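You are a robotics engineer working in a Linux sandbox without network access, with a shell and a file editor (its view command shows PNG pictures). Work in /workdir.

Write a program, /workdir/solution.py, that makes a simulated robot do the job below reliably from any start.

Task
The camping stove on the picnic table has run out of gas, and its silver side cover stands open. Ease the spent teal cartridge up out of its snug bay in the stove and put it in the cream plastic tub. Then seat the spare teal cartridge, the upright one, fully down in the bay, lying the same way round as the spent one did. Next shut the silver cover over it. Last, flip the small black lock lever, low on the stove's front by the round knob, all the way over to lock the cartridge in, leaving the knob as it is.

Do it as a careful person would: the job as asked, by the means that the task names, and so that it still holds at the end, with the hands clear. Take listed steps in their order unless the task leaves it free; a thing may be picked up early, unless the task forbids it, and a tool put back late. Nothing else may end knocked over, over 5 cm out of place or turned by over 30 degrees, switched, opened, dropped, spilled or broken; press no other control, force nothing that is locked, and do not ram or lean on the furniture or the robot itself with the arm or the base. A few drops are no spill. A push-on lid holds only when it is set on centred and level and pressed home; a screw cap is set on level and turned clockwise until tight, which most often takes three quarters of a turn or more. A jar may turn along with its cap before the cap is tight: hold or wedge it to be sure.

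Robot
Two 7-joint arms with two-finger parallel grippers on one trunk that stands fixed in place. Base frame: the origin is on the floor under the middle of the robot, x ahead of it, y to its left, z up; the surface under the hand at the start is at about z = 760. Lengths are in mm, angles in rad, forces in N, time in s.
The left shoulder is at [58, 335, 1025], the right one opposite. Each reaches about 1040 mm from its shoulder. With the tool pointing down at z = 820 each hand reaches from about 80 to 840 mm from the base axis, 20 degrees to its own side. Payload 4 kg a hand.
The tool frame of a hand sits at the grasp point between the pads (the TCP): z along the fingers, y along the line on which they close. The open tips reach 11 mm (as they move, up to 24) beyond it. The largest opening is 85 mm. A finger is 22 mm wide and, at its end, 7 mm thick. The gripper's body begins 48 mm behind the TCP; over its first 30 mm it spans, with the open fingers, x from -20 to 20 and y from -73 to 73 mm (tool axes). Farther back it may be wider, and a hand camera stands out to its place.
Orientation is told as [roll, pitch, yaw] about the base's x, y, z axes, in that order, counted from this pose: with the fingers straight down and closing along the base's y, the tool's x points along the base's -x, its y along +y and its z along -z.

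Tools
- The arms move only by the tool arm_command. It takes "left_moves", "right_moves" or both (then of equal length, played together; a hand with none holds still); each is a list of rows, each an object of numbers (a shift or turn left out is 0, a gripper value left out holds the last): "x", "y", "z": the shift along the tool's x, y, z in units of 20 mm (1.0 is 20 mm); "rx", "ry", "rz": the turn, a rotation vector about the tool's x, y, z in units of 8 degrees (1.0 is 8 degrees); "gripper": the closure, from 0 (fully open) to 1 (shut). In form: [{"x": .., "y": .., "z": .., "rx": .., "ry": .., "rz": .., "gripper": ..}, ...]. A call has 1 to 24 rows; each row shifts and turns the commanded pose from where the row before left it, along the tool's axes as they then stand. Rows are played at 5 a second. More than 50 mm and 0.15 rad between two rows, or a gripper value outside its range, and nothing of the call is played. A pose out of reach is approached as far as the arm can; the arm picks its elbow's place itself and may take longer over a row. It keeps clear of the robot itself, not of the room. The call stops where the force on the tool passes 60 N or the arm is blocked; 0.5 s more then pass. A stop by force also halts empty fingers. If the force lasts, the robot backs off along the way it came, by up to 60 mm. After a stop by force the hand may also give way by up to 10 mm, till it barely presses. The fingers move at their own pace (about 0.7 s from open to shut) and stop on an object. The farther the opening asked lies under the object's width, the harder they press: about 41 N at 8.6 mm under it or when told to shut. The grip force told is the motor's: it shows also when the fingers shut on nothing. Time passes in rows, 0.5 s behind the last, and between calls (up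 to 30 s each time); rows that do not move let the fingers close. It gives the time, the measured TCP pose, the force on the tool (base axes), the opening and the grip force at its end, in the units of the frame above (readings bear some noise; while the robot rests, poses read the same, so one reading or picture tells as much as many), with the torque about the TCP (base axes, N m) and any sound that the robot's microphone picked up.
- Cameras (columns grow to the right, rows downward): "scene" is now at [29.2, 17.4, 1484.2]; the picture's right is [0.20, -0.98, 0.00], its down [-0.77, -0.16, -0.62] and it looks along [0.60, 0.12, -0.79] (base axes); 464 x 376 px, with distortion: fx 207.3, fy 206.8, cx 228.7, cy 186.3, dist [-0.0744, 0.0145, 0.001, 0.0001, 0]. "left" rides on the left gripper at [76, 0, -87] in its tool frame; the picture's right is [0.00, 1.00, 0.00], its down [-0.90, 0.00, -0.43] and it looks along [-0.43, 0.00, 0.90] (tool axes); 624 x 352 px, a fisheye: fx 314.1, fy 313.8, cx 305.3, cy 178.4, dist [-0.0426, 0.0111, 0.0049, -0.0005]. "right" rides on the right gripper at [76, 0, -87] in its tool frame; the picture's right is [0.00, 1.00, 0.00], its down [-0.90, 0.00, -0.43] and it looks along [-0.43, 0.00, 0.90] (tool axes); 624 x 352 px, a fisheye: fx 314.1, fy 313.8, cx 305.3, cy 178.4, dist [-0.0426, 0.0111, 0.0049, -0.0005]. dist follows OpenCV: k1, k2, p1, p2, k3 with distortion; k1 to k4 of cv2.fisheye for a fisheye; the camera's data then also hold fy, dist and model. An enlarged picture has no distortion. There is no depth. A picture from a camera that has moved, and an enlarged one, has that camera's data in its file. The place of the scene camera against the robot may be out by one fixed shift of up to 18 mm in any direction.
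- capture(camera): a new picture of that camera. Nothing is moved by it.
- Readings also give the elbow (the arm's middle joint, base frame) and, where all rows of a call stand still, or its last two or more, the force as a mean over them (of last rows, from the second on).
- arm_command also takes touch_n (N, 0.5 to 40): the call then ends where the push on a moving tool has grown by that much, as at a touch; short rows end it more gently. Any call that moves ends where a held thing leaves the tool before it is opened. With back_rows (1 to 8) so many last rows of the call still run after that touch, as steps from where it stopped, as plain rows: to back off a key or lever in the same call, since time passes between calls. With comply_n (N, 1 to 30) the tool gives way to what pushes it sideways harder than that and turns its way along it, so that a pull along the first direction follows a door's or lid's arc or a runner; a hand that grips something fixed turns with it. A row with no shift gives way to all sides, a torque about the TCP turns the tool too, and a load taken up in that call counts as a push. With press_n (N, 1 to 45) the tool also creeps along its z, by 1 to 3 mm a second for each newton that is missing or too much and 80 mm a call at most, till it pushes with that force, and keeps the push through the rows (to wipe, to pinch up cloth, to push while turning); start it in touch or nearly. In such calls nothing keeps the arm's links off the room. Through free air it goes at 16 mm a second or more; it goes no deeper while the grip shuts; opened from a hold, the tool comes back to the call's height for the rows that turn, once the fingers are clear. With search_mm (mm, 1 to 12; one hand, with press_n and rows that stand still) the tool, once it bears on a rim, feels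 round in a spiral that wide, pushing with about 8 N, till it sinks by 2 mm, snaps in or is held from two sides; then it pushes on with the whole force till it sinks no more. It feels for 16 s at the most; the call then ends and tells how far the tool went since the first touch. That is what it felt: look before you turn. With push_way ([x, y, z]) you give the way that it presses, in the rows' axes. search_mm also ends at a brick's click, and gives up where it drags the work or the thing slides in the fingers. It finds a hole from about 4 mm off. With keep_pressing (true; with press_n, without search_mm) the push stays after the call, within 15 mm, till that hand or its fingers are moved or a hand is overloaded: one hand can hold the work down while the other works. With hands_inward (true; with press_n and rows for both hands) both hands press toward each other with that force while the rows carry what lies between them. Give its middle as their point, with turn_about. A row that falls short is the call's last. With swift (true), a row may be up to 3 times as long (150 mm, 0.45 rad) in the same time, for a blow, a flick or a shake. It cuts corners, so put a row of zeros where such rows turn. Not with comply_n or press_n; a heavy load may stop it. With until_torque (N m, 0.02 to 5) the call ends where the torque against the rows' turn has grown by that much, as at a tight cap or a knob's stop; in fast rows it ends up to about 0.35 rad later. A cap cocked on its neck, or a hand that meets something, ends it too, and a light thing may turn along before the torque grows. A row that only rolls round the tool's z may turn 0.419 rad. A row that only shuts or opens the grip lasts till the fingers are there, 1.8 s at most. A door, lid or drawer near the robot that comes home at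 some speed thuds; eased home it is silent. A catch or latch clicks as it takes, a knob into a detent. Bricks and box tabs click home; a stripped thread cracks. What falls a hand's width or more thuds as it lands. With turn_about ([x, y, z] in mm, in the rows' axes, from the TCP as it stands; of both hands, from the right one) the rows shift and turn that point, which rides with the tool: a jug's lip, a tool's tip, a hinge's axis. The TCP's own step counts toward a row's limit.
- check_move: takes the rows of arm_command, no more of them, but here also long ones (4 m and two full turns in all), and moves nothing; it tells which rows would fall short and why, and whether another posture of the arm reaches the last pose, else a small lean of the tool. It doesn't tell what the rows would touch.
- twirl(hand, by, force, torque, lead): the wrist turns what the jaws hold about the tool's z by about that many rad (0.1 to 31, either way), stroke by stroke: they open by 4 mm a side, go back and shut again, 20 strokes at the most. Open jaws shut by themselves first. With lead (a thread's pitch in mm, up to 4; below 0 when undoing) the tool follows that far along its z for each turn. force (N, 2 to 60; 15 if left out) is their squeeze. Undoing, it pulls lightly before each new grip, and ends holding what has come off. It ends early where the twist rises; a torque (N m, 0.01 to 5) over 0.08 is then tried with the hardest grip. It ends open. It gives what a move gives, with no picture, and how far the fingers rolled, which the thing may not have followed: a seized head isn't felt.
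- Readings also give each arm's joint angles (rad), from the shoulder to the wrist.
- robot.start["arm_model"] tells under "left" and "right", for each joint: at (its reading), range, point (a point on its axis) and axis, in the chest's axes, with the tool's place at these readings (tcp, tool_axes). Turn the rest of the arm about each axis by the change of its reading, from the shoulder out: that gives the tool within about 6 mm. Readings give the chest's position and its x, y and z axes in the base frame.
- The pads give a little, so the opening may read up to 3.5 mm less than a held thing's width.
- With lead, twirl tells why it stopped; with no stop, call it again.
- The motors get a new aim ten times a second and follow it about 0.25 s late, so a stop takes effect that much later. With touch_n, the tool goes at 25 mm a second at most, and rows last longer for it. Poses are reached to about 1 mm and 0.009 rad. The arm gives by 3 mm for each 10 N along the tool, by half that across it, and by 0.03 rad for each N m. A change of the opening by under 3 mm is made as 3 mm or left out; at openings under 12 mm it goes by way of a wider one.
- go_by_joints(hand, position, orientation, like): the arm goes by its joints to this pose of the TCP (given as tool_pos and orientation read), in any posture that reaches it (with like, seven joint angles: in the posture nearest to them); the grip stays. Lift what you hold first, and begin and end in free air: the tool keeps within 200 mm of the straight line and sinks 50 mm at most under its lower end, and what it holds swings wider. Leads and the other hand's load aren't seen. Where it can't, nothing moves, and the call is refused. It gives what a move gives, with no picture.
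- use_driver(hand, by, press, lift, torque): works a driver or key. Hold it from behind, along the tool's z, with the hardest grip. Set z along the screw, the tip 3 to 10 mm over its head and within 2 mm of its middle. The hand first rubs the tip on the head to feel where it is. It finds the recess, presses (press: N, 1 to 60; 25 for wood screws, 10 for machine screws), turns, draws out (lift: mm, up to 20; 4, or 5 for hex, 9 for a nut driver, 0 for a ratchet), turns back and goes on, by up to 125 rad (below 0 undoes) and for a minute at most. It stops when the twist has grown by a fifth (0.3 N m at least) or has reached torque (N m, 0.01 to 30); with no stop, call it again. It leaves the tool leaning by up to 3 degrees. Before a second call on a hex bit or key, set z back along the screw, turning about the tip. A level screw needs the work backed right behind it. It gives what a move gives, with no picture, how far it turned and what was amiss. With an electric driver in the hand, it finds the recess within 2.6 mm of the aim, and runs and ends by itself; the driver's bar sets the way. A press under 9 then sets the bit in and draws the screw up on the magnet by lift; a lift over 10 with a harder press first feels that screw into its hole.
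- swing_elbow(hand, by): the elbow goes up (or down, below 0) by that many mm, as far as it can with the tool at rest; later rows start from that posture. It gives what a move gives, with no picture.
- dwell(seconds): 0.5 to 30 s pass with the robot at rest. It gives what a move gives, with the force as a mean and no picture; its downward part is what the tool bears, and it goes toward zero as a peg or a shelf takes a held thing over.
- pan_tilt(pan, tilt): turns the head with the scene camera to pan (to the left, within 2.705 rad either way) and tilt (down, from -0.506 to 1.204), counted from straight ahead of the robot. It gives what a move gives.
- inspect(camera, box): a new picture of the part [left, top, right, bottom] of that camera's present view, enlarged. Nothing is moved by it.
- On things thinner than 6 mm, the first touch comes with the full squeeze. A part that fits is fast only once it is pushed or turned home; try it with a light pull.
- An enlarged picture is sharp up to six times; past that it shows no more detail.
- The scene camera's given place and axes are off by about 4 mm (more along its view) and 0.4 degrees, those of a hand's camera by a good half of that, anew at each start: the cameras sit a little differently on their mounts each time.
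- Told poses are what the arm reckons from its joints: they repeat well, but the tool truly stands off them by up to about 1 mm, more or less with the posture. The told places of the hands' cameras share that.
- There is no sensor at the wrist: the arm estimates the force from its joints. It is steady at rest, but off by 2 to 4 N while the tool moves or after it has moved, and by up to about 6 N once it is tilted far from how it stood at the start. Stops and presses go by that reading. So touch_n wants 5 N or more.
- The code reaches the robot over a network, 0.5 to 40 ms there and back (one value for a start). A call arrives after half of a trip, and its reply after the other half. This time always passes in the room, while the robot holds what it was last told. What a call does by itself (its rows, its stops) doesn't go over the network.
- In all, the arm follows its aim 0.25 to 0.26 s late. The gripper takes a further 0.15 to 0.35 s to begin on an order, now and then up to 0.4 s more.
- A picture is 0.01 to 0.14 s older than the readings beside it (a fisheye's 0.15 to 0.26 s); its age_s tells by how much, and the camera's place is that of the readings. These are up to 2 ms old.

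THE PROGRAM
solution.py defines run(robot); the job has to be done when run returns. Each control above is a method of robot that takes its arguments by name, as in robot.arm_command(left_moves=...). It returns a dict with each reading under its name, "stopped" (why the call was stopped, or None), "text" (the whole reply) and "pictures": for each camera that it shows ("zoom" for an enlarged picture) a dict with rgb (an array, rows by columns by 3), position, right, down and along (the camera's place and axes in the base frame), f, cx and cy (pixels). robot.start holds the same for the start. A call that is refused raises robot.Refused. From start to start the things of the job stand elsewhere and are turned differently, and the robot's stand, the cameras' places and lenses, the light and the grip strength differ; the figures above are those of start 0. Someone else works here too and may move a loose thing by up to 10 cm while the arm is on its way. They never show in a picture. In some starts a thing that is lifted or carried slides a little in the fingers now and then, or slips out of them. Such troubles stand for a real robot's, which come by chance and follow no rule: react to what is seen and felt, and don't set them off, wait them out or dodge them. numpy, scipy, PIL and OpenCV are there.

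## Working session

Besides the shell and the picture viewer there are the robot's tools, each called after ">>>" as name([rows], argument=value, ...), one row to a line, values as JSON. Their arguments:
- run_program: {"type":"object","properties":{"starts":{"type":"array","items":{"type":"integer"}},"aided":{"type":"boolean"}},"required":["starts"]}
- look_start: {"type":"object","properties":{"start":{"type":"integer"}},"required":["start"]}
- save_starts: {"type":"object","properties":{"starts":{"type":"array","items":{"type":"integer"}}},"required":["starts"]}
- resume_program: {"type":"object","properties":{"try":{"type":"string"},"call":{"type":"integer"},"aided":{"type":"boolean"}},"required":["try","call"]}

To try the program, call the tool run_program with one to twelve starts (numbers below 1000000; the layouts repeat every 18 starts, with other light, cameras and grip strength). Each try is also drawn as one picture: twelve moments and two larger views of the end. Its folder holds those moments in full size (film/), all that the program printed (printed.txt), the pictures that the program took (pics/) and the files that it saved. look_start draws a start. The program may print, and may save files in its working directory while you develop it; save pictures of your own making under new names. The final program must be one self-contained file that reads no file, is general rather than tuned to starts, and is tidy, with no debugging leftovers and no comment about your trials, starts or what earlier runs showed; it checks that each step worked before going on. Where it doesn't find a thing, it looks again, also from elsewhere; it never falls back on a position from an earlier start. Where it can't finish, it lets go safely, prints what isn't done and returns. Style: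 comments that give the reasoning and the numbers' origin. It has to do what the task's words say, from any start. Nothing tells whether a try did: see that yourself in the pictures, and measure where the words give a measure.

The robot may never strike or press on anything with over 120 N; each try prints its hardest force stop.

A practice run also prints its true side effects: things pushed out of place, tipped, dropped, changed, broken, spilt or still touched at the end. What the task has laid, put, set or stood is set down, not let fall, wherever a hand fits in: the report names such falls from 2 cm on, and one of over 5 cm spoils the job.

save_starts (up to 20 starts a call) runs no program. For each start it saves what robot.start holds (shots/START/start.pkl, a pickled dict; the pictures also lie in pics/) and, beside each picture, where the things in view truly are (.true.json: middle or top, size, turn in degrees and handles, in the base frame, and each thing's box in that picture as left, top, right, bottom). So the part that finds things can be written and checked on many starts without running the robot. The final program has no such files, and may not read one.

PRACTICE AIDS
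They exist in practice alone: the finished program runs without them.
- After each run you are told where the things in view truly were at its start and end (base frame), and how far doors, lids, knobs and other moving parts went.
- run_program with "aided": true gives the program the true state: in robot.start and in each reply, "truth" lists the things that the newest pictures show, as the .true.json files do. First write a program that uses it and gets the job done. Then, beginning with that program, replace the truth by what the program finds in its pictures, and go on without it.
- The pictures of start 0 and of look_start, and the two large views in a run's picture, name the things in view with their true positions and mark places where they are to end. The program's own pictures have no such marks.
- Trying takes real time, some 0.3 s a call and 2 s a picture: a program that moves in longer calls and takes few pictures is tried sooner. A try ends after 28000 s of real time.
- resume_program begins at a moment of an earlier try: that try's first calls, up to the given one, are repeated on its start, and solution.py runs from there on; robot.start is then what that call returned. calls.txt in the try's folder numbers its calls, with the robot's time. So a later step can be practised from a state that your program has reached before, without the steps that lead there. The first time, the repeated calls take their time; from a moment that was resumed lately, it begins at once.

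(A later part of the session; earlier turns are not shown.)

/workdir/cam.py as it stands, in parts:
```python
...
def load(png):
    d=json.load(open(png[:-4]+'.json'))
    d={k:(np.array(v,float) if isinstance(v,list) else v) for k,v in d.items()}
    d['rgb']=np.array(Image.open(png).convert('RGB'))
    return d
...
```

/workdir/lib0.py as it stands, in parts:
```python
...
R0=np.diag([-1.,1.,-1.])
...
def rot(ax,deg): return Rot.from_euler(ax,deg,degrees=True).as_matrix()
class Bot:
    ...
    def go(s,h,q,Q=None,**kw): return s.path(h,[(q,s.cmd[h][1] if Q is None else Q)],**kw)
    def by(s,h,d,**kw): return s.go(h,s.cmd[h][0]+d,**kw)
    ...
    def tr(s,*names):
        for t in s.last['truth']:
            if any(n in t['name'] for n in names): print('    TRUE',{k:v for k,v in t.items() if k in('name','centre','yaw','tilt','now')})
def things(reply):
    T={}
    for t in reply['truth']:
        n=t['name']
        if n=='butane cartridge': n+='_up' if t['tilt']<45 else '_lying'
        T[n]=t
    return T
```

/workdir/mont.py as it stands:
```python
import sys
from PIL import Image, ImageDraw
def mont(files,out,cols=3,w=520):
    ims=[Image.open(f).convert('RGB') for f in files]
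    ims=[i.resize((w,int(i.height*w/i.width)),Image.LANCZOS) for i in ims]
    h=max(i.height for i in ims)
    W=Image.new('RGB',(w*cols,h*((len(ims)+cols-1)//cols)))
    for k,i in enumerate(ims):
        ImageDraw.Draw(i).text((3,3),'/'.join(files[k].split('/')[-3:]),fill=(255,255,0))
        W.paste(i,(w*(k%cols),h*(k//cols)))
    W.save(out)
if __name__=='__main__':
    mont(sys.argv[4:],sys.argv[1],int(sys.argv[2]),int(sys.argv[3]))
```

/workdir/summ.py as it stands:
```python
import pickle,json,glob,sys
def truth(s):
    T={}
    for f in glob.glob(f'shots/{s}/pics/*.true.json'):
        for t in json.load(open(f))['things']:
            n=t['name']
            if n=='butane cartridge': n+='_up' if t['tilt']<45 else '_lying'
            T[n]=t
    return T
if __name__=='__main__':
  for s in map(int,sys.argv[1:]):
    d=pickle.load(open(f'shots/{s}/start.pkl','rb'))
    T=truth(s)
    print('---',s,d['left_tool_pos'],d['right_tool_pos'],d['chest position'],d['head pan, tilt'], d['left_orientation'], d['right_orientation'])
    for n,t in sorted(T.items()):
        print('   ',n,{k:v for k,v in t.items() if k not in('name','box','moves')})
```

>>> run_program(starts=[0], aided=true)

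```text
start 0: the program ran to its end; ended at 75 s after 34 calls; force stops 0; side effects: none; picture: runs/003_start0/film.png
truly, at the start (base frame, mm): butane cartridge middle [554.0, -49.0, 809.0], turned -90.0 degrees; mixing tub middle [573.0, 467.0, 823.0], turned 89.0 degrees; butane cartridge middle [770.0, 422.0, 851.0], turned -70.0 degrees; cartridge cover middle [558.0, -133.0, 847.0], turned to 115.0 degrees (shut 0.0, open 115.0); cartridge lock lever middle [389.0, -5.0, 802.0], turned to 0.0 degrees (shut 0.0, open 50.0); stove knob middle [394.0, -51.0, 816.0], turned to 0.0 degrees (shut 0.0, open 160.0); butane stove middle [543.0, 76.0, 807.0], turned -90.0 degrees; cartridge clamp middle [672.0, -44.0, 816.0], slid to 0.0 (shut 0.0, open 43.0)
truly, at the end (base frame, mm): butane cartridge middle [555.0, -49.0, 809.0], turned -90.0 degrees; mixing tub middle [573.0, 467.0, 823.0], turned 89.0 degrees; butane cartridge middle [770.0, 422.0, 851.0], turned -70.0 degrees; cartridge cover middle [558.0, -133.0, 847.0], turned to 115.0 degrees (shut 0.0, open 115.0); cartridge lock lever middle [389.0, -5.0, 802.0], turned to 0.1 degrees (shut 0.0, open 50.0); stove knob middle [394.0, -51.0, 816.0], turned to 0.0 degrees (shut 0.0, open 160.0); butane stove middle [543.0, 76.0, 807.0], turned -90.0 degrees; cartridge clamp middle [672.0, -44.0, 816.0], slid to 0.1 (shut 0.0, open 43.0); pot lid middle [825.0, 177.0, 927.0], turned -135.0 degrees; camp pot middle [825.0, 177.0, 835.0], turned -45.0 degrees
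truly, parts that move: cartridge cover turns from 0 (shut) to 115 (open) degrees: 115 at the start, 115 to 115 on the way, 115 at the end; cartridge lock lever turns from 0 (shut) to 50 (open) degrees: 0 at the start, 0 to 0.1 on the way, 0.1 at the end; stove knob turns from 0 (shut) to 160 (open) degrees: 0 at the start, 0 to 0 on the way, 0 at the end; cartridge clamp slides from 0 (shut) to 43 (open) mm: 0 at the start, 0 to 0.1 on the way, 0.1 at the end
9, 0.14, 1.92, 0.61, 0.35, 1.88] ez 1373.0 stop None []
t 45.4 r aim None at [503.6, -49.6, 838.6] [0.007, -0.435, -0.002] F [1.3, 1.3, 1.3] T [-0.06, 0.17, -0.21] gap 61.6 40.1 J [0.83, 0.59, 0.14, 1.92, 0.61, 0.35, 1.88] ez 1373.0 stop None []
    TRUE {'name': 'butane cartridge', 'centre': [554.0, -49.0, 809.0], 'yaw': -90.0, 'tilt': 90}
    TRUE {'name': 'butane cartridge', 'centre': [770.0, 422.0, 851.0], 'yaw': -70.0, 'tilt': 0}
    TRUE {'name': 'butane stove', 'centre': [543.0, 76.0, 807.0], 'yaw': -90.0, 'tilt': 0}
t 47.7 r aim [504.1 -49.4 909.1] at [503.8, -49.4, 909.5] [0.007, -0.435, -0.002] F [-0.6, 0.4, 0.8] T [-0.03, 0.05, -0.23] gap 60.8 37.7 J [0.74, 0.46, 0.02, 1.85, 0.53, 0.56, 2.01] ez 1402.0 stop None []
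    TRUE {'name': 'butane cartridge', 'centre': [540.0, -49.0, 852.0], 'yaw': -94.0, 'tilt': 58}
    TRUE {'name': 'butane cartridge', 'centre': [770.0, 422.0, 851.0], 'yaw': -70.0, 'tilt': 0}
t 68.3 r aim None at [503.8, -49.6, 909.3] [0.007, -0.435, -0.002] F [-0.7, 0.8, 0.9] T [-0.01, 0.03, -0.2] gap 60.8 37.3 J [0.74, 0.46, 0.02, 1.85, 0.53, 0.56, 2.01] ez 1402.0 stop None []
    TRUE {'name': 'butane cartridge', 'centre': [540.0, -49.0, 851.0], 'yaw': -94.0, 'tilt': 58}
    TRUE {'name': 'butane cartridge', 'centre': [770.0, 422.0, 851.0], 'yaw': -70.0, 'tilt': 0}
t 70.5 l aim [424. 181. 979.] at [424.0, 180.6, 978.9] [-1.054, 0.002, 0.001] F [-2.4, 0.7, 0.2] T [-0.02, 0.08, 0.38] gap 85.2 0.1 J [-1.11, 1.08, -1.41, 2.0, 0.01, 0.73, 3.06] ez 1227.8 stop None []
t 72.8 r aim [504.1 -49.4 840.1] at [504.9, -49.0, 841.2] [0.007, -0.436, -0.002] F [0.6, 0.9, 2.4] T [0.01, -0.03, -0.02] gap 60.0 34.5 J [0.81, 0.59, 0.12, 1.92, 0.63, 0.36, 1.86] ez 1375.0 stop None []
    TRUE {'name': 'butane cartridge', 'centre': [556.0, -49.0, 809.0], 'yaw': -90.0, 'tilt': 90}
    TRUE {'name': 'butane cartridge', 'centre': [770.0, 422.0, 851.0], 'yaw': -70.0, 'tilt': 0}
t 74.0 r aim None at [504.4, -49.4, 839.8] [0.007, -0.436, -0.002] F [-0.1, 0.1, 1.1] T [0.02, -0.09, -0.06] gap 76.3 0.0 J [0.81, 0.59, 0.12, 1.92, 0.64, 0.36, 1.85] ez 1373.9 stop None []
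    TRUE {'name': 'butane cartridge', 'centre': [555.0, -49.0, 809.0], 'yaw': -90.0, 'tilt': 90}
    TRUE {'name': 'butane cartridge', 'centre': [770.0, 422.0, 851.0], 'yaw': -70.0, 'tilt': 0}
t 74.7 r aim [504.1 -49.4 880.1] at [504.4, -49.0, 880.5] [0.009, -0.436, -0.002] F [0.0, 1.6, -0.5] T [-0.12, -0.11, -0.16] gap 76.3 0.1 J [0.77, 0.51, 0.06, 1.88, 0.56, 0.47, 1.95] ez 1392.2 stop None []
```

```bash
cd /workdir; grep -v "770.0" runs/003_start0/printed.txt | sed 's/ J \[.*ez [0-9.]*//' | head -34; ls runs/003_start0/pics/*.png; P=runs/003_start0/pics; python3 mont.py v/a.png 3 520 $(ls $P/*.png | grep -v 000_ | tail -6)
```

```text
t 1.5 r aim [514. -46. 879.] at [514.3, -45.3, 879.5] [0.0, 0.0, -0.002] F [-0.9, 0.6, -0.7] T [-0.02, -0.21, -0.02] gap 78.5 0.2 stop None []
t 2.2 r aim [514. -46. 841.] at [513.5, -45.6, 840.9] [0.0, -0.002, -0.002] F [1.3, 0.9, 2.5] T [-0.11, 0.04, 0.01] gap 78.5 0.0 stop None []
t 5.1 r aim [514. -46. 819.] at [514.2, -45.8, 830.0] [-0.004, -0.001, -0.002] F [0.0, 1.3, 5.1] T [-0.33, -0.03, 0.11] gap 78.5 0.9 stop stopped in row 11 (right hand): the force on the tool changed by as much as was asked; the commanded pose now lies on the row's line, as far along as the tool got ["stopped in row 11 (right hand): the force on the tool changed by as much as was asked; the commanded pose now lies on the row's line, as far along as the tool got"]
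t 5.8 r aim [514.2 -45.8 835.5] at [513.5, -45.9, 834.5] [0.0, -0.002, -0.002] F [0.1, 0.4, 1.2] T [-0.08, -0.02, 0.01] gap 78.5 0.1 stop None []
t 6.5 r aim [514.2 -48.8 835.5] at [513.9, -48.8, 834.8] [0.0, -0.002, -0.002] F [-0.2, 1.5, 1.0] T [-0.23, 0.07, 0.1] gap 78.5 0.0 stop None []
t 8.3 r aim None at [513.9, -48.9, 835.0] [-0.002, -0.002, -0.002] F [0.0, 1.6, 1.4] T [-0.18, -0.03, 0.05] gap 61.9 40.3 stop None []
    TRUE {'name': 'butane cartridge', 'centre': [554.0, -49.0, 809.0], 'yaw': -90.0, 'tilt': 90}
    TRUE {'name': 'butane stove', 'centre': [543.0, 76.0, 807.0], 'yaw': -90.0, 'tilt': 0}
t 9.1 r aim [514.2 -48.8 838.5] at [513.6, -49.1, 836.6] [-0.002, 0.004, -0.002] F [0.5, 1.8, -2.6] T [-0.34, 0.22, 0.03] gap 61.9 40.7 stop None []
    TRUE {'name': 'butane cartridge', 'centre': [554.0, -49.0, 810.0], 'yaw': -90.0, 'tilt': 90}
t 9.8 r aim [514.2 -48.8 841.5] at [513.4, -49.0, 839.8] [0.0, 0.004, -0.002] F [1.1, 2.0, -2.9] T [-0.25, 0.28, -0.04] gap 61.9 40.8 stop None []
    TRUE {'name': 'butane cartridge', 'centre': [553.0, -49.0, 813.0], 'yaw': -90.0, 'tilt': 90}
t 10.5 r aim [514.2 -48.8 844.5] at [514.2, -49.3, 844.4] [0.0, 0.004, -0.002] F [0.5, 0.9, -3.8] T [-0.11, 0.23, -0.12] gap 61.9 40.5 stop None []
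    TRUE {'name': 'butane cartridge', 'centre': [554.0, -49.0, 818.0], 'yaw': -90.0, 'tilt': 90}
t 11.2 r aim [514.2 -48.8 847.5] at [514.1, -49.2, 846.8] [0.0, 0.004, -0.002] F [-0.6, 1.0, -3.6] T [-0.16, 0.01, -0.16] gap 61.9 40.9 stop None []
    TRUE {'name': 'butane cartridge', 'centre': [554.0, -49.0, 820.0], 'yaw': -90.0, 'tilt': 90}
t 13.4 r aim [514.2 -48.8 907.5] at [514.1, -48.3, 907.4] [0.0, 0.004, -0.002] F [-0.5, -0.5, -2.1] T [0.1, 0.05, -0.17] gap 61.9 40.6 stop None []
    TRUE {'name': 'butane cartridge', 'centre': [554.0, -48.0, 881.0], 'yaw': -90.0, 'tilt': 90}
t 23.9 r aim None at [514.0, -48.5, 906.9] [0.0, 0.004, -0.002] F [-0.5, -0.4, -1.9] T [0.08, 0.06, -0.18] gap 61.9 40.5 stop None []
    TRUE {'name': 'butane cartridge', 'centre': [554.0, -48.0, 880.0], 'yaw': -90.0, 'tilt': 89}
t 34.4 r aim None at [513.9, -48.5, 906.9] [0.0, 0.004, -0.002] F [-0.6, -0.6, -1.9] T [0.1, 0.04, -0.18] gap 61.9 40.1 stop None []
    TRUE {'name': 'butane cartridge', 'centre': [554.0, -48.0, 880.0], 'yaw': -90.0, 'tilt': 89}
t 36.8 r aim [514.2 -48.8 836.5] at [514.0, -48.9, 836.9] [-0.002, -0.009, -0.002] F [-0.4, 0.6, 0.3] T [-0.08, -0.08, 0.17] gap 61.6 38.9 stop None []
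    TRUE {'name': 'butane cartridge', 'centre': [554.0, -49.0, 809.0], 'yaw': -90.0, 'tilt': 89}
t 37.9 r aim None at [513.3, -49.1, 835.9] [-0.002, 0.0, -0.002] F [-0.1, 0.5, -0.2] T [-0.08, 0.0, 0.14] gap 76.0 0.0 stop None []
    TRUE {'name': 'butane cartridge', 'centre': [554.0, -49.0, 809.0], 'yaw': -90.0, 'tilt': 90}
t 38.6 r aim [514.2 -48.8 876.5] at [513.3, -49.1, 876.2] [-0.002, 0.0, -0.002] F [0.5, -0.5, 0.2] T [0.11, 0.05, 0.0] gap 76.0 0.0 stop None []
t 39.9 r aim [504. -48. 849.] at [503.8, -48.1, 848.5] [0.009, -0.435, -0.004] F [0.8, 0.4, 0.7] T [0.11, 0.06, -0.1] gap 76.0 0.0 stop None []
t 43.0 r aim [504. -48. 819.] at [504.1, -48.4, 834.6] [0.002, -0.434, 0.0] F [0.6, 0.5, 3.4] T [-0.14, 0.13, 0.01] gap 76.3 0.7 stop stopped in row 13 (right hand): the force on the tool changed by as much as was asked; the commanded pose now lies on the row's line, as far along as the tool got ["stopped in row 13 (right hand): the force on the tool changed by as much as was asked; the commanded pose now lies on the row's line, as far along as the tool got"]
t 43.8 r aim [504.1 -49.4 839.1] at [503.6, -49.6, 838.4] [0.005, -0.434, 0.0] F [1.3, 1.3, 1.1] T [-0.01, 0.15, -0.21] gap 76.0 0.0 stop None []
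t 45.4 r aim None at [503.6, -49.6, 838.6] [0.007, -0.435, -0.002] F [1.3, 1.3, 1.3] T [-0.06, 0.17, -0.21] gap 61.6 40.1 stop None []
    TRUE {'name': 'butane cartridge', 'centre': [554.0, -49.0, 809.0], 'yaw': -90.0, 'tilt': 90}
    TRUE {'name': 'butane stove', 'centre': [543.0, 76.0, 807.0], 'yaw': -90.0, 'tilt': 0}
t 47.7 r aim [504.1 -49.4 909.1] at [503.8, -49.4, 909.5] [0.007, -0.435, -0.002] F [-0.6, 0.4, 0.8] T [-0.03, 0.05, -0.23] gap 60.8 37.7 stop None []
runs/003_start0/pics/000_left.png
runs/003_start0/pics/000_right.png
runs/003_start0/pics/000_scene.png
runs/003_start0/pics/005_right.png
runs/003_start0/pics/009_right.png
runs/003_start0/pics/018_right.png
runs/003_start0/pics/031_right.png
runs/003_start0/pics/032_zoom.png
runs/003_start0/pics/036_left.png
runs/003_start0/pics/038_left.png
runs/003_start0/pics/039_zoom.png
```

View /workdir/v/a.png

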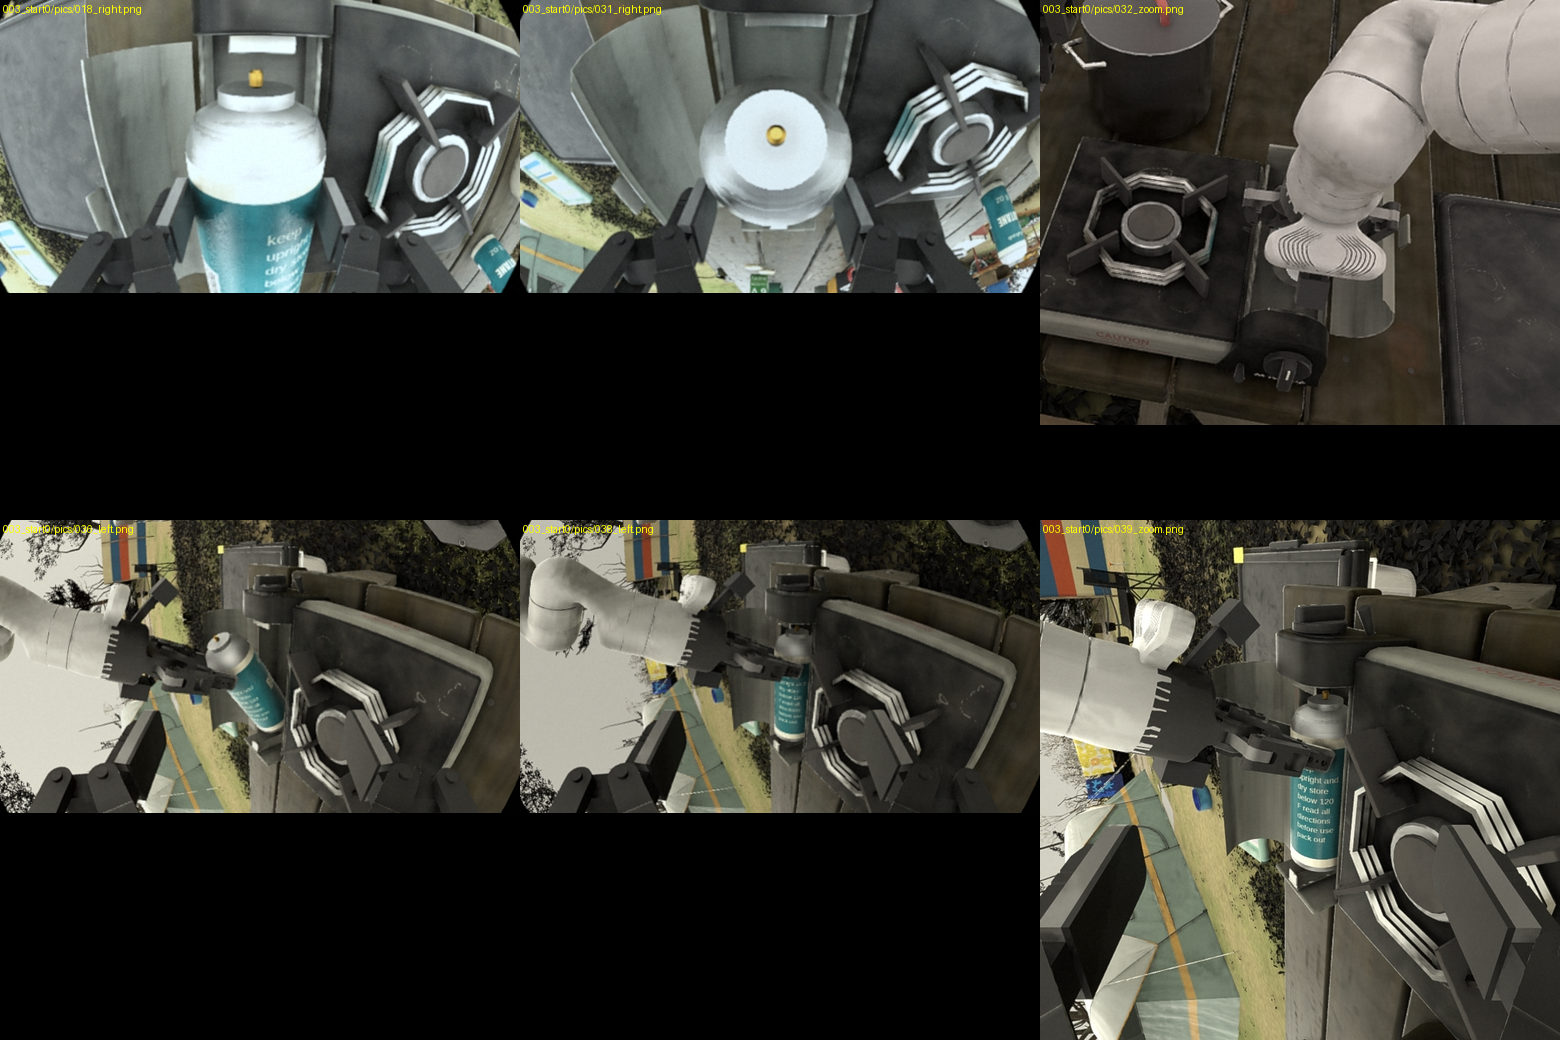

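```bash
cd /workdir
cat lib0.py > solution.py; cat >> solution.py <<'E'
def run(robot):
    b=Bot(robot)
    T=things(robot.start)
    pv=np.array(T['cartridge cover']['pivot']); lv=np.array(T['cartridge lock lever']['pivot'])
    h='right'
    def tip(a,r): return pv+[0,r*math.cos(math.radians(a)),r*math.sin(math.radians(a))+24]
    b.go(h,pv+[0,-100,160],R0,grip=1)
    b.go(h,pv+[0,-100,24+45])
    robot.capture(camera=h)
    for a in range(145,35,-10):
        b.go(h,tip(a,80),step=5); b.tr('cover')
    b.go(h,pv+[0,66,24+20],step=2,touch_n=8); b.tr('cover')
    b.by(h,[0,0,60]); b.tr('cover')
    b.go(h,lv+[60,-20,200])
    robot.capture(camera=h)
    R=rot('y',-15)@R0
    t=lv+[-21,1,35]
    b.go(h,t-24*R[:,2]+[0,0,80],R)
    robot.capture(camera=h)
    b.go(h,t-24*R[:,2],R)
    robot.capture(camera=h)
    for k in range(16):
        r=b.by(h,[0,0,-3.5],step=2,touch_n=25); b.tr('lever','clamp')
        if r['stopped'] or r['right_wrist_force'][2]>30: break
    robot.capture(camera=h)
    b.tr('stove','cover')
    b.by(h,[0,0,60]); b.tr('lever','cover','butane')
    b.by(h,[-30,0,50],grip=0)
    robot.capture(camera=h)
    robot.inspect(camera=h,box=[200,50,420,270])
E
```

```text
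(no output)
```

>>> run_program(starts=[0], aided=true)

```text
start 0: the program ran to its end; ended at 43 s after 43 calls; force stops 0; side effects: none; picture: runs/004_start0/film.png
truly, at the start (base frame, mm): butane cartridge middle [554.0, -49.0, 809.0], turned -90.0 degrees; mixing tub middle [573.0, 467.0, 823.0], turned 89.0 degrees; butane cartridge middle [770.0, 422.0, 851.0], turned -70.0 degrees; cartridge cover middle [558.0, -133.0, 847.0], turned to 115.0 degrees (shut 0.0, open 115.0); cartridge lock lever middle [389.0, -5.0, 802.0], turned to 0.0 degrees (shut 0.0, open 50.0); stove knob middle [394.0, -51.0, 816.0], turned to 0.0 degrees (shut 0.0, open 160.0); butane stove middle [543.0, 76.0, 807.0], turned -90.0 degrees; cartridge clamp middle [672.0, -44.0, 816.0], slid to 0.0 (shut 0.0, open 43.0)
truly, at the end (base frame, mm): butane cartridge middle [536.0, -49.0, 809.0], turned -90.0 degrees; mixing tub middle [573.0, 467.0, 823.0], turned 89.0 degrees; butane cartridge middle [770.0, 422.0, 851.0], turned -70.0 degrees; cartridge cover middle [558.0, -43.0, 846.0], turned to -0.0 degrees (shut 0.0, open 115.0); cartridge lock lever middle [389.0, -5.0, 790.0], turned to 50.0 degrees (shut 0.0, open 50.0); stove knob middle [394.0, -51.0, 816.0], turned to 0.0 degrees (shut 0.0, open 160.0); butane stove middle [543.0, 76.0, 807.0], turned -90.0 degrees
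truly, parts that move: cartridge cover turns from 0 (shut) to 115 (open) degrees: 115 at the start, -0 to 115 on the way, -0 at the end; cartridge lock lever turns from 0 (shut) to 50 (open) degrees: 0 at the start, 0 to 50 on the way, 50 at the end; stove knob turns from 0 (shut) to 160 (open) degrees: 0 at the start, 0 to 0 on the way, 0 at the end; cartridge clamp slides from 0 (shut) to 43 (open) mm: 0 at the start, 0 to 43 on the way, 43 at the end
.17, -0.24, 0.1] gap 0.0 30.8 J [0.94, 0.57, 0.0, 2.0, 0.5, 0.45, 1.76] ez 1378.1 stop None []
    TRUE {'name': 'cartridge lock lever', 'centre': [389.0, -5.0, 790.0], 'now': 50.0}
    TRUE {'name': 'cartridge clamp', 'centre': [629.0, -44.0, 816.0], 'now': 43.0}
t 38.5 r aim [375.8  -4.  805.2] at [375.1, -4.7, 815.3] [0.011, -0.274, -0.009] F [-2.1, -3.8, 22.3] T [-0.21, -0.35, 0.07] gap 0.0 30.6 J [0.95, 0.57, 0.01, 2.0, 0.51, 0.45, 1.74] ez 1377.9 stop None []
    TRUE {'name': 'cartridge lock lever', 'centre': [389.0, -5.0, 790.0], 'now': 50.0}
    TRUE {'name': 'cartridge clamp', 'centre': [629.0, -44.0, 816.0], 'now': 43.0}
t 39.4 r aim [375.8  -4.  801.7] at [375.0, -4.7, 815.2] [0.01, -0.279, -0.009] F [-4.1, -5.3, 28.5] T [-0.24, -0.43, 0.04] gap 0.0 30.7 J [0.96, 0.57, 0.01, 2.0, 0.51, 0.44, 1.74] ez 1378.0 stop None []
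    TRUE {'name': 'cartridge lock lever', 'centre': [389.0, -5.0, 790.0], 'now': 50.0}
    TRUE {'name': 'cartridge clamp', 'centre': [629.0, -44.0, 816.0], 'now': 43.0}
t 40.4 r aim [375.8  -4.  798.2] at [375.0, -4.7, 815.1] [0.012, -0.283, -0.011] F [-5.9, -6.7, 34.6] T [-0.3, -0.5, 0.02] gap 0.0 30.7 J [0.96, 0.57, 0.02, 2.0, 0.52, 0.44, 1.73] ez 1378.1 stop None []
    TRUE {'name': 'cartridge lock lever', 'centre': [389.0, -5.0, 790.0], 'now': 50.0}
    TRUE {'name': 'cartridge clamp', 'centre': [629.0, -44.0, 816.0], 'now': 43.0}
    TRUE {'name': 'cartridge cover', 'centre': [558.0, -43.0, 846.0], 'now': -0.0}
    TRUE {'name': 'stove knob', 'centre': [394.0, -51.0, 816.0], 'now': 0.0}
    TRUE {'name': 'butane stove', 'centre': [543.0, 76.0, 807.0], 'yaw': -90.0, 'tilt': 0}
t 41.3 r aim [375.   -4.7 875.1] at [375.7, -4.6, 858.2] [0.003, -0.262, -0.003] F [1.1, 0.1, 0.6] T [0.03, 0.15, -0.22] gap 0.0 31.1 J [0.9, 0.49, -0.06, 1.95, 0.43, 0.59, 1.85] ez 1396.2 stop None []
    TRUE {'name': 'butane cartridge', 'centre': [536.0, -49.0, 809.0], 'yaw': -90.0, 'tilt': 90}
    TRUE {'name': 'butane cartridge', 'centre': [770.0, 422.0, 851.0], 'yaw': -70.0, 'tilt': 0}
    TRUE {'name': 'cartridge cover', 'centre': [558.0, -43.0, 846.0], 'now': -0.0}
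    TRUE {'name': 'cartridge lock lever', 'centre': [389.0, -5.0, 790.0], 'now': 50.0}
    TRUE {'name': 'butane stove', 'centre': [543.0, 76.0, 807.0], 'yaw': -90.0, 'tilt': 0}
t 42.7 r aim [345.7  -4.6 908.2] at [346.4, -4.4, 908.0] [0.002, -0.26, -0.002] F [-0.1, 0.9, -0.6] T [-0.12, -0.19, -0.03] gap 85.2 0.1 J [0.92, 0.37, -0.11, 1.93, 0.39, 0.74, 1.85] ez 1416.9 stop None []
```

```bash
cd /workdir; D=$(ls -d runs/* | tail -1); grep -v "770.0" $D/printed.txt | sed 's/ T \[.*ez [0-9.]*//; s/\] \[[^]]*\] F/] F/; s/stop None \[\]//' | cut -c1-170 | awk '/TRUE.*now/{printf " %s",$NF; next}{printf "\n%s",$0}'; python3 mont.py v/a.png 3 520 $(ls $D/pics/*.png | grep -v 000_ | tail -6)
```

```text
t 1.5 r aim [ 545. -188.  978.] at [544.8, -188.3, 977.3] F [-1.2, 0.4, -1.2] 
t 2.8 r aim [ 545. -188.  887.] at [544.8, -187.6, 887.0] F [0.1, 0.1, 1.4] 
t 4.8 r aim [ 545.  -153.5  887.9] at [545.1, -153.0, 887.5] F [0.1, -0.3, 1.2]  101.7}
t 5.9 r aim [ 545.  -144.6  898.6] at [544.7, -144.7, 899.2] F [-0.6, -1.3, 0.0]  96.3}
t 7.0 r aim [ 545.  -133.9  907.5] at [544.6, -133.5, 907.7] F [0.3, -0.7, -0.2]  89.0}
t 8.1 r aim [ 545.  -121.8  914.5] at [544.3, -121.5, 914.6] F [0.9, -0.3, -0.2]  80.5}
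t 9.2 r aim [ 545.  -108.7  919.3] at [544.9, -108.6, 919.0] F [-0.2, 0.1, 0.8]  72.4}
t 10.3 r aim [545.  -95.  921.7] at [544.8, -94.3, 922.1] F [-1.0, 0.1, 0.2]  63.8}
t 11.5 r aim [545.  -81.  921.7] at [544.1, -80.8, 922.0] F [-1.5, 0.4, 0.2]  55.5}
t 12.6 r aim [545.  -67.3 919.3] at [544.9, -66.6, 919.4] F [-1.0, -0.8, 0.0]  46.6}
t 13.7 r aim [545.  -54.2 914.5] at [544.5, -53.5, 914.1] F [-0.8, -0.9, 0.7]  37.0}
t 14.8 r aim [545.  -42.1 907.5] at [544.6, -41.7, 907.7] F [-1.0, 0.6, 1.3]  28.2}
t 15.9 r aim [545.  -31.4 898.6] at [544.4, -31.4, 898.4] F [0.7, 0.9, 1.4]  18.7}
t 19.8 r aim [545. -22. 862.] at [544.5, -23.4, 875.4] F [1.9, 1.2, 2.9] stop stopped in row 17 (right hand): the force on the tool changed by as much as was asked; the c -0.0}
t 20.8 r aim [544.5 -23.4 935.4] at [544.8, -25.5, 934.2] F [-0.6, 0.3, -0.1]  -0.0}
t 22.6 r aim [463. -25. 996.] at [463.9, -26.6, 994.3] F [-1.3, -0.3, -0.4] 
t 23.8 r aim [375.8  -4.  934.2] at [377.0, -5.7, 934.0] F [0.1, 0.0, 0.3] 
t 24.9 r aim [375.8  -4.  854.2] at [376.3, -5.0, 853.4] F [1.2, 0.6, 1.6] 
t 26.6 r aim [375.8  -4.  850.7] at [375.4, -5.2, 850.5] F [1.7, 0.9, 0.6]  0.1} 0.1}
t 27.5 r aim [375.8  -4.  847.2] at [375.5, -4.7, 847.1] F [1.7, 1.5, 1.5]  0.1} 0.1}
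t 28.4 r aim [375.8  -4.  843.7] at [375.7, -5.0, 843.6] F [1.1, 1.4, 1.6]  0.1} 0.1}
t 29.3 r aim [375.8  -4.  840.2] at [375.8, -5.0, 839.5] F [0.9, 1.5, 2.3]  0.1} 0.1}
t 30.2 r aim [375.8  -4.  836.7] at [375.7, -4.8, 836.3] F [1.0, 1.4, 2.5]  0.1} 0.1}
t 31.2 r aim [375.8  -4.  833.2] at [375.0, -4.8, 833.8] F [-0.1, 1.8, 3.4]  3.1} 2.7}
t 32.1 r aim [375.8  -4.  829.7] at [375.2, -5.1, 829.4] F [1.0, 1.7, 1.9]  14.0} 12.0}
t 33.0 r aim [375.8  -4.  826.2] at [375.0, -4.6, 826.2] F [1.1, 1.6, 1.8]  21.6} 18.5}
t 33.9 r aim [375.8  -4.  822.7] at [375.3, -5.4, 822.6] F [0.9, 0.5, 1.1]  30.2} 26.0}
t 34.8 r aim [375.8  -4.  819.2] at [375.4, -4.7, 820.8] F [0.5, -0.1, 4.7]  33.1} 28.4}
t 35.8 r aim [375.8  -4.  815.7] at [375.3, -4.7, 817.0] F [1.7, 0.2, 3.4]  43.8} 37.7}
t 36.7 r aim [375.8  -4.  812.2] at [375.2, -4.7, 815.6] F [-1.4, -0.9, 8.4] stop None ['heard: click'] 50.0} 43.0}
t 37.6 r aim [375.8  -4.  808.7] at [375.2, -4.7, 815.5] F [-0.6, -1.8, 14.2]  50.0} 43.0}
t 38.5 r aim [375.8  -4.  805.2] at [375.1, -4.7, 815.3] F [-2.1, -3.8, 22.3]  50.0} 43.0}
t 39.4 r aim [375.8  -4.  801.7] at [375.0, -4.7, 815.2] F [-4.1, -5.3, 28.5]  50.0} 43.0}
t 40.4 r aim [375.8  -4.  798.2] at [375.0, -4.7, 815.1] F [-5.9, -6.7, 34.6]  50.0} 43.0} -0.0} 0.0}
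    TRUE {'name': 'butane stove', 'centre': [543.0, 76.0, 807.0], 'yaw': -90.0, 'tilt': 0}
t 41.3 r aim [375.   -4.7 875.1] at [375.7, -4.6, 858.2] F [1.1, 0.1, 0.6] 
    TRUE {'name': 'butane cartridge', 'centre': [536.0, -49.0, 809.0], 'yaw': -90.0, 'tilt': 90} -0.0} 50.0}
    TRUE {'name': 'butane stove', 'centre': [543.0, 76.0, 807.0], 'yaw': -90.0, 'tilt': 0}
t 42.7 r aim [345.7  -4.6 908.2] at [346.4, -4.4, 908.0] F [-0.1, 0.9, -0.6] 
```

View /workdir/v/a.png

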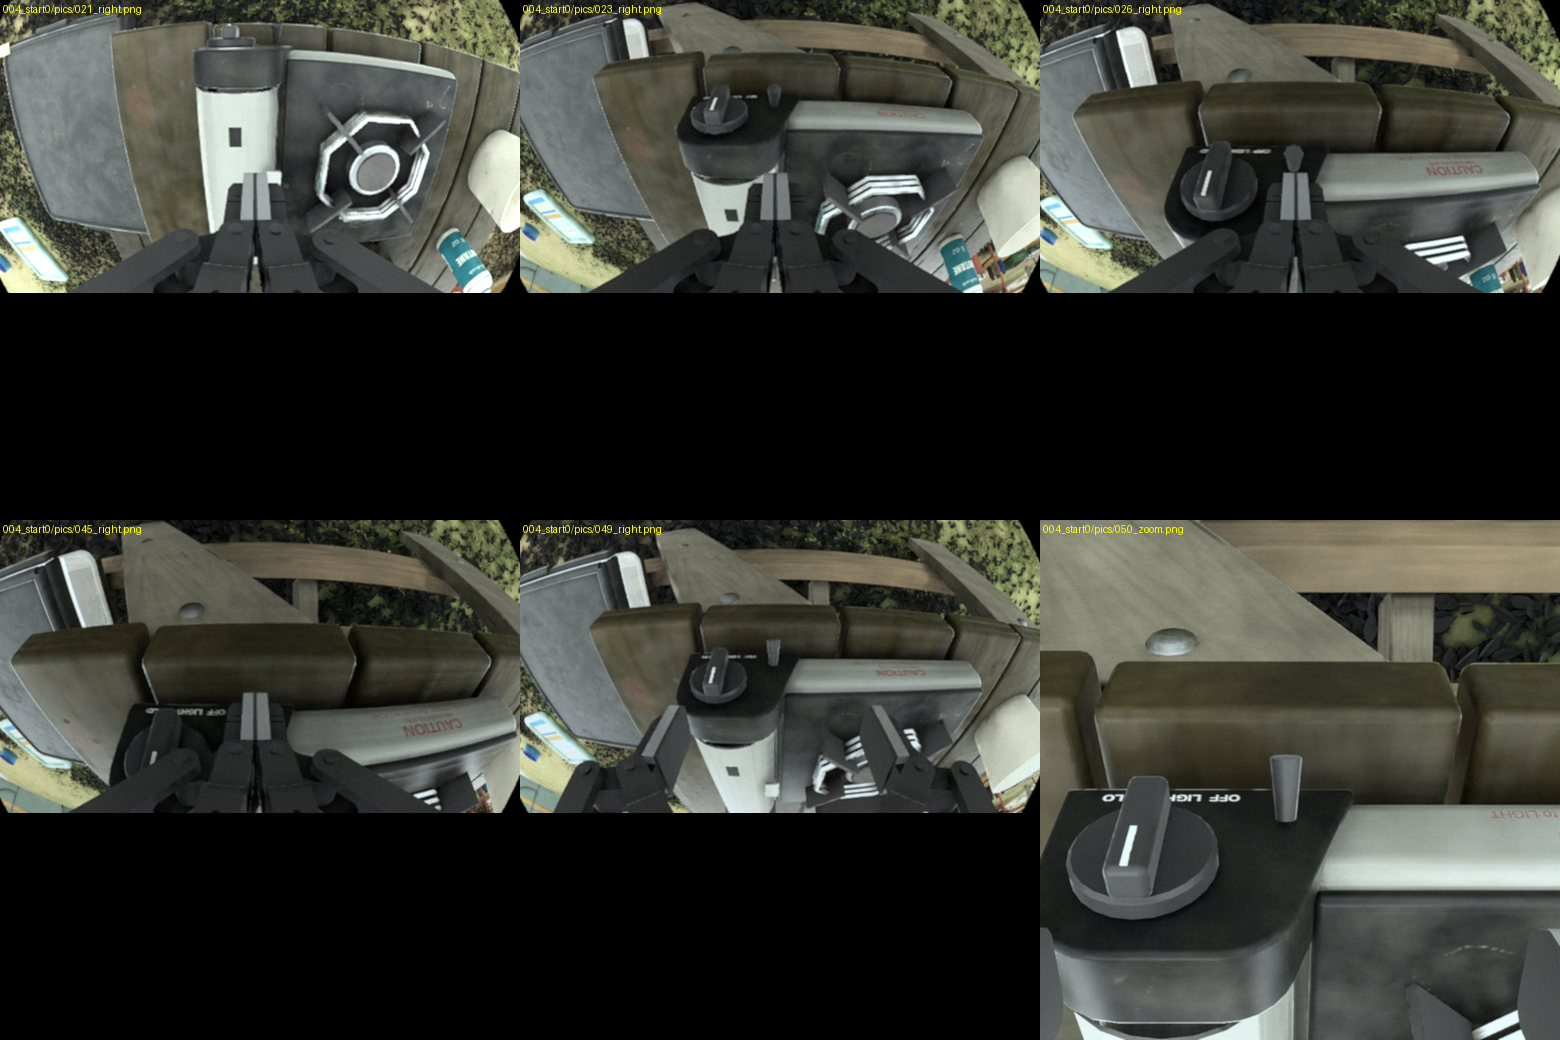

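```bash
cd /workdir
mkdir -p src; cat > src/a_base.py <<'E'
"""Swap the gas cartridge of the camping stove, shut its cover and lock it."""
import math

import cv2
import numpy as np
from scipy import ndimage
from scipy.optimize import least_squares
from scipy.spatial.transform import Rotation

# ---------------------------------------------------------------------------
# Geometry helpers. A rotation is a matrix whose columns are the frame's axes.
# ---------------------------------------------------------------------------
UP = np.array([0.0, 0.0, 1.0])
DOWNWARD = np.diag([-1.0, 1.0, -1.0])  # the tool at roll = pitch = yaw = 0
TABLE_Z = 760.0                        # from the robot's description


class NotDone(Exception):
    """A step cannot be finished; the text says why."""


def turn(axis, degrees):
    return Rotation.from_euler(axis, degrees, degrees=True).as_matrix()


def unit(v):
    v = np.asarray(v, float)
    return v / np.linalg.norm(v, axis=-1, keepdims=True)


def heading(degrees):
    return np.array([math.cos(math.radians(degrees)), math.sin(math.radians(degrees)), 0.0])


def tool_frame(x, z):
    """The tool's axes with its fingers along z and its camera on the side of x."""
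    z = unit(z)
    y = unit(np.cross(z, x))
    return np.column_stack([np.cross(y, z), y, z])


def tip_reach(gap):
    """How far the tips stand beyond the TCP at this opening.

    The fingers swing on links: 57 mm ones, 40.6 degrees off the tool's axis
    when open, give the stated 11 mm open and 24 mm shut.
    """
    spread = math.sin(math.radians(40.6)) - (85.0 - gap) / 2 / 57.0
    return 11.0 + 57.0 * (math.sqrt(1 - spread ** 2) - math.cos(math.radians(40.6)))


E
cat > src/b_kin.py <<'E'
# ---------------------------------------------------------------------------
# Postures and clearance. The robot keeps clear of itself but not of the room,
# so every long move is first tried on a model of the arm made of balls.
# ---------------------------------------------------------------------------
# Balls (x, y, z, radius; tool frame) round the hand: the open fingers and the
# body as described, the hand camera, and the wide housing behind it.
HAND_BALLS = np.array([
    [0, 45, 2, 13], [0, -45, 2, 13], [0, 52, -25, 15], [0, -52, -25, 15],
    [0, 52, -60, 22], [0, -52, -60, 22], [0, 0, -66, 22], [0, 0, -112, 40],
    [82, 0, -97, 24], [56, 25, -155, 27], [56, -25, -155, 27],
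    [0, 0, -165, 46], [0, 0, -215, 46], [0, 0, -265, 48], [0, 0, -310, 55]], float)
LINK_RADIUS = 55.0  # upper arm and forearm, with their joint housings


class Chain:
    """One arm's kinematics. All methods work on many postures at once."""

    def __init__(self, start, side):
        model = start["arm_model"][side]
        chest, chest_axes = np.array(start["chest position"]), np.array(start["chest axes"])
        self.read_at = np.array(model["at"])
        self.low, self.high = np.array(model["range"]).T
        self.points = chest + np.array(model["point"] + [model["tcp"]]) @ chest_axes
        self.axes = unit(np.array(model["axis"]) @ chest_axes)
        self.tool = Rotation.from_matrix((np.array(model["tool_axes"]) @ chest_axes).T).as_matrix()
        # With all joints at zero the arm stands straight up, its axes in turn along z and y.
        points, axes, tool = (a[0] for a in self.forward(np.zeros((1, 7))))
        self.signs = np.sign([axes[i, 1 if i % 2 else 2] for i in range(7)])
        self.shoulder = np.append(points[0, :2], points[1, 2])
        self.upper, self.fore, self.hand = np.diff(points[[1, 3, 5, 7], 2])
        self.tool_at_zero = tool

    def forward(self, q):
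        """A point on each joint's axis and the TCP, the joints' axes, the tool's axes."""
        spin = np.tile(np.eye(3), (len(q), 1, 1))
        points, axes = [np.tile(self.points[0], (len(q), 1))], []
        for i in range(7):
            axes.append(spin @ self.axes[i])
            spin = spin @ Rotation.from_rotvec(np.outer(q[:, i] - self.read_at[i], self.axes[i])).as_matrix()
            points.append(points[-1] + spin @ (self.points[i + 1] - self.points[i]))
        return np.stack(points, 1), np.stack(axes, 1), spin @ self.tool

    def solve(self, q, position, axes):
        """The postures nearest to q that reach a pose, and which of them got there."""
        for _ in range(6):
            points, joint_axes, tool = self.forward(q)
            twist = Rotation.from_matrix(axes @ tool.transpose(0, 2, 1)).as_rotvec()
            error = np.hstack([(position - points[:, 7]) / self.hand, twist])
            swing = np.cross(joint_axes, points[:, 7:] - points[:, :7]) / self.hand
            jacobian = np.concatenate([swing, joint_axes], 2)
            square = jacobian.transpose(0, 2, 1) @ jacobian + 1e-3 * np.eye(6)
            q = q + np.clip((jacobian @ np.linalg.solve(square, error[..., None]))[..., 0], -0.3, 0.3)
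        return q, np.linalg.norm(error, axis=1) < 0.005

    def postures(self, position, axes):
        """Rough postures for a pose: the elbow swung to either side, the wrist bent either way."""
        to_wrist = position - self.hand * axes[:, 2] - self.shoulder
        span = np.linalg.norm(to_wrist)
        along = (span ** 2 + self.upper ** 2 - self.fore ** 2) / (2 * span)
        if abs(along) >= self.upper:
            return np.zeros((0, 7))
        line = to_wrist / span
        side = unit(np.cross(UP, line))
        found = []
        for swing in np.radians(np.arange(-75, 76, 15)):
            out = math.cos(swing) * np.cross(line, side) + math.sin(swing) * side
            to_elbow = along * line + math.sqrt(self.upper ** 2 - along ** 2) * out
            for bend in (1, -1):
                frame, q = np.eye(3), []
                for link, way in ((to_elbow, 1), (to_wrist - to_elbow, 1), (axes[:, 2], bend)):
                    x, y, z = frame.T @ link
                    q += [math.atan2(way * y, way * x), way * math.atan2(math.hypot(x, y), z)]
                    frame = frame @ Rotation.from_euler("ZY", q[-2:]).as_matrix()
                roll = frame.T @ axes @ self.tool_at_zero.T
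                found.append(q + [math.atan2(roll[1, 0], roll[0, 0])])
        return np.array(found) * self.signs

    def slack(self, q):
        """How far (rad) each posture is from a joint's limit or a stretched elbow."""
        return np.minimum(np.minimum(q - self.low, self.high - q).min(1), q[:, 3] - 0.15)

    def balls(self, q, load):
        """Centres (postures x balls x 3) and radii of balls round the arm and its load."""
        points, _, tool = self.forward(q)
        on_tool = np.vstack([HAND_BALLS, load])
        centres = [points[:, 7:] + on_tool[:, :3] @ tool.transpose(0, 2, 1)]
        for first, last, shares in ((1, 3, (0.6, 0.8)), (3, 5, (0.0, 0.2, 0.4, 0.6, 0.8))):
            centres += [(points[:, first] * (1 - s) + points[:, last] * s)[:, None] for s in shares]
        return np.concatenate(centres, 1), np.append(on_tool[:, 3], [LINK_RADIUS] * 7)


class Post:
    """An upright cylinder that is to be kept clear of."""

    def __init__(self, centre, radius, top):
        self.centre, self.radius, self.top = np.array(centre[:2], float), radius, top

    def distance(self, points):
        out = np.linalg.norm(points[..., :2] - self.centre, axis=-1) - self.radius
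        return outside_by(np.stack([out, points[..., 2] - self.top], -1))


class Block:
    """A box that is to be kept clear of, from low to high in a frame of its own."""

    def __init__(self, low, high, origin=np.zeros(3), axes=np.eye(3)):
        self.low, self.high, self.origin, self.axes = np.array(low), np.array(high), origin, axes

    def distance(self, points):
        local = (points - self.origin) @ self.axes
        return outside_by(np.maximum(self.low - local, local - self.high))


def outside_by(excess):
    """Signed distance to a solid, from how far a point is beyond each of its faces."""
    return np.linalg.norm(np.maximum(excess, 0), axis=-1) + np.minimum(excess.max(-1), 0)


E
cat > t_kin.py <<'E'
exec(open('src/a_base.py').read()+open('src/b_kin.py').read())
import pickle,time
from summ import truth
np.set_printoptions(precision=2,suppress=True,linewidth=160)
def best(ch,p,R,obs):
    q=ch.postures(p,R)
    if not len(q): return None
    q,ok=ch.solve(q,p,R)
    c,r=ch.balls(q,np.zeros((0,4)))
    cl=np.min([(o.distance(c)-r).min(1) for o in obs],0)
    s=np.where(ok,np.minimum(ch.slack(q),cl/50),-9)
    i=s.argmax()
    return s[i],q[i],cl[i]
for s in range(18):
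    st=pickle.load(open(f'shots/{s}/start.pkl','rb')); T=truth(s)
    ch=Chain(st,'left')
    if s==0: print(ch.signs,ch.shoulder,ch.upper,ch.fore,ch.hand,Chain(st,'right').signs)
    S=np.array(T['butane stove']['centre']);S[2]=0
    tub=np.array(T['mixing tub']['centre']); sp=np.array(T['butane cartridge_up']['centre']); c=np.array(T['butane cartridge_lying']['centre'])
    base=[Block([-140,-165,700],[140,165,816],S),Post(S+[0,45,0],100,855),Post(S+[282,101,0],122,951),Block([250,-900,600],[2000,900,760]),Block([-150,-420,850],[130,420,900])]
    out=f'{s:2d} bay'
    for dz in(26,110):
        b=best(ch,c+[-20,0,dz],DOWNWARD,[base[-1]]); out+=' -- ' if b is None else f' {b[0]:.2f}'
    for name,P,z,obs in(('tub',tub,907,base+[Post(sp,33,951)]),('spare',sp,870,base+[Post(tub,86,885),Post(tub,33,958)])):
        out+=' | '+name+' '
        for az in range(-135,136,10):
            d=heading(az); p=np.append(P[:2],z)-22*d
            b=best(ch,p,tool_frame(UP,d),obs)
            out+='.' if b is None or b[0]<0 else str(min(9,int(b[0]*10)))
    print(out)
E
time python3 t_kin.py
```

```text
[-1.  1.  1.  1.  1.  1.  1.] [  59.97  329.89 1024.8 ] 420.7848472318826 314.38924058415614 309.50074842333333 [ 1.  1. -1.  1. -1.  1. -1.]
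 0 bay 0.86 0.73 | tub .....2567864210..0240....... | spare .......1....................
 1 bay 0.85 0.67 | tub ...0246775320......0240..4.. | spare .....2572......34...........
 2 bay 0.57 0.39 | tub ...0357765310...01350....... | spare .....24.......23............
 3 bay 0.80 0.64 | tub .....256775320....0135674... | spare .....3......12234...........
 4 bay 0.71 0.57 | tub ....246775420....0244....... | spare ......51.......4............
 5 bay 0.89 0.72 | tub ...135776421......133....... | spare ......5641..................
 6 bay 0.88 0.70 | tub ..135775420.......1242...... | spare .....36787......0...........
 7 bay 0.93 0.82 | tub ..0246775310......1241...... | spare ......267882................
 8 bay 0.84 0.91 | tub ......145775420......1...0.. | spare .......461.....22...........
 9 bay 0.19 --  | tub ......3678764211123578772... | spare ............255560..........
10 bay 0.98 0.88 | tub ....0246775310......1....... | spare ......366.......2...........
11 bay 0.86 0.73 | tub .....146786431000124........ | spare ............................
12 bay 0.99 0.81 | tub .....135776421.....13....... | spare .......42.......2...........
13 bay 0.71 0.57 | tub ..146776420....0235110...... | spare ......36888650..............
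14 bay 1.00 0.84 | tub ......1467764310...02....... | spare .......20......22...........
15 bay 0.90 0.78 | tub ...146775420......132....... | spare ......36873.................
16 bay 0.91 0.72 | tub ....246775420....0231....... | spare .......530..................
17 bay 0.91 0.78 | tub .....1467864210..0130....... | spare ......3.......14............
real	0m4.143s
user	0m3.502s
sys	0m0.189s
```

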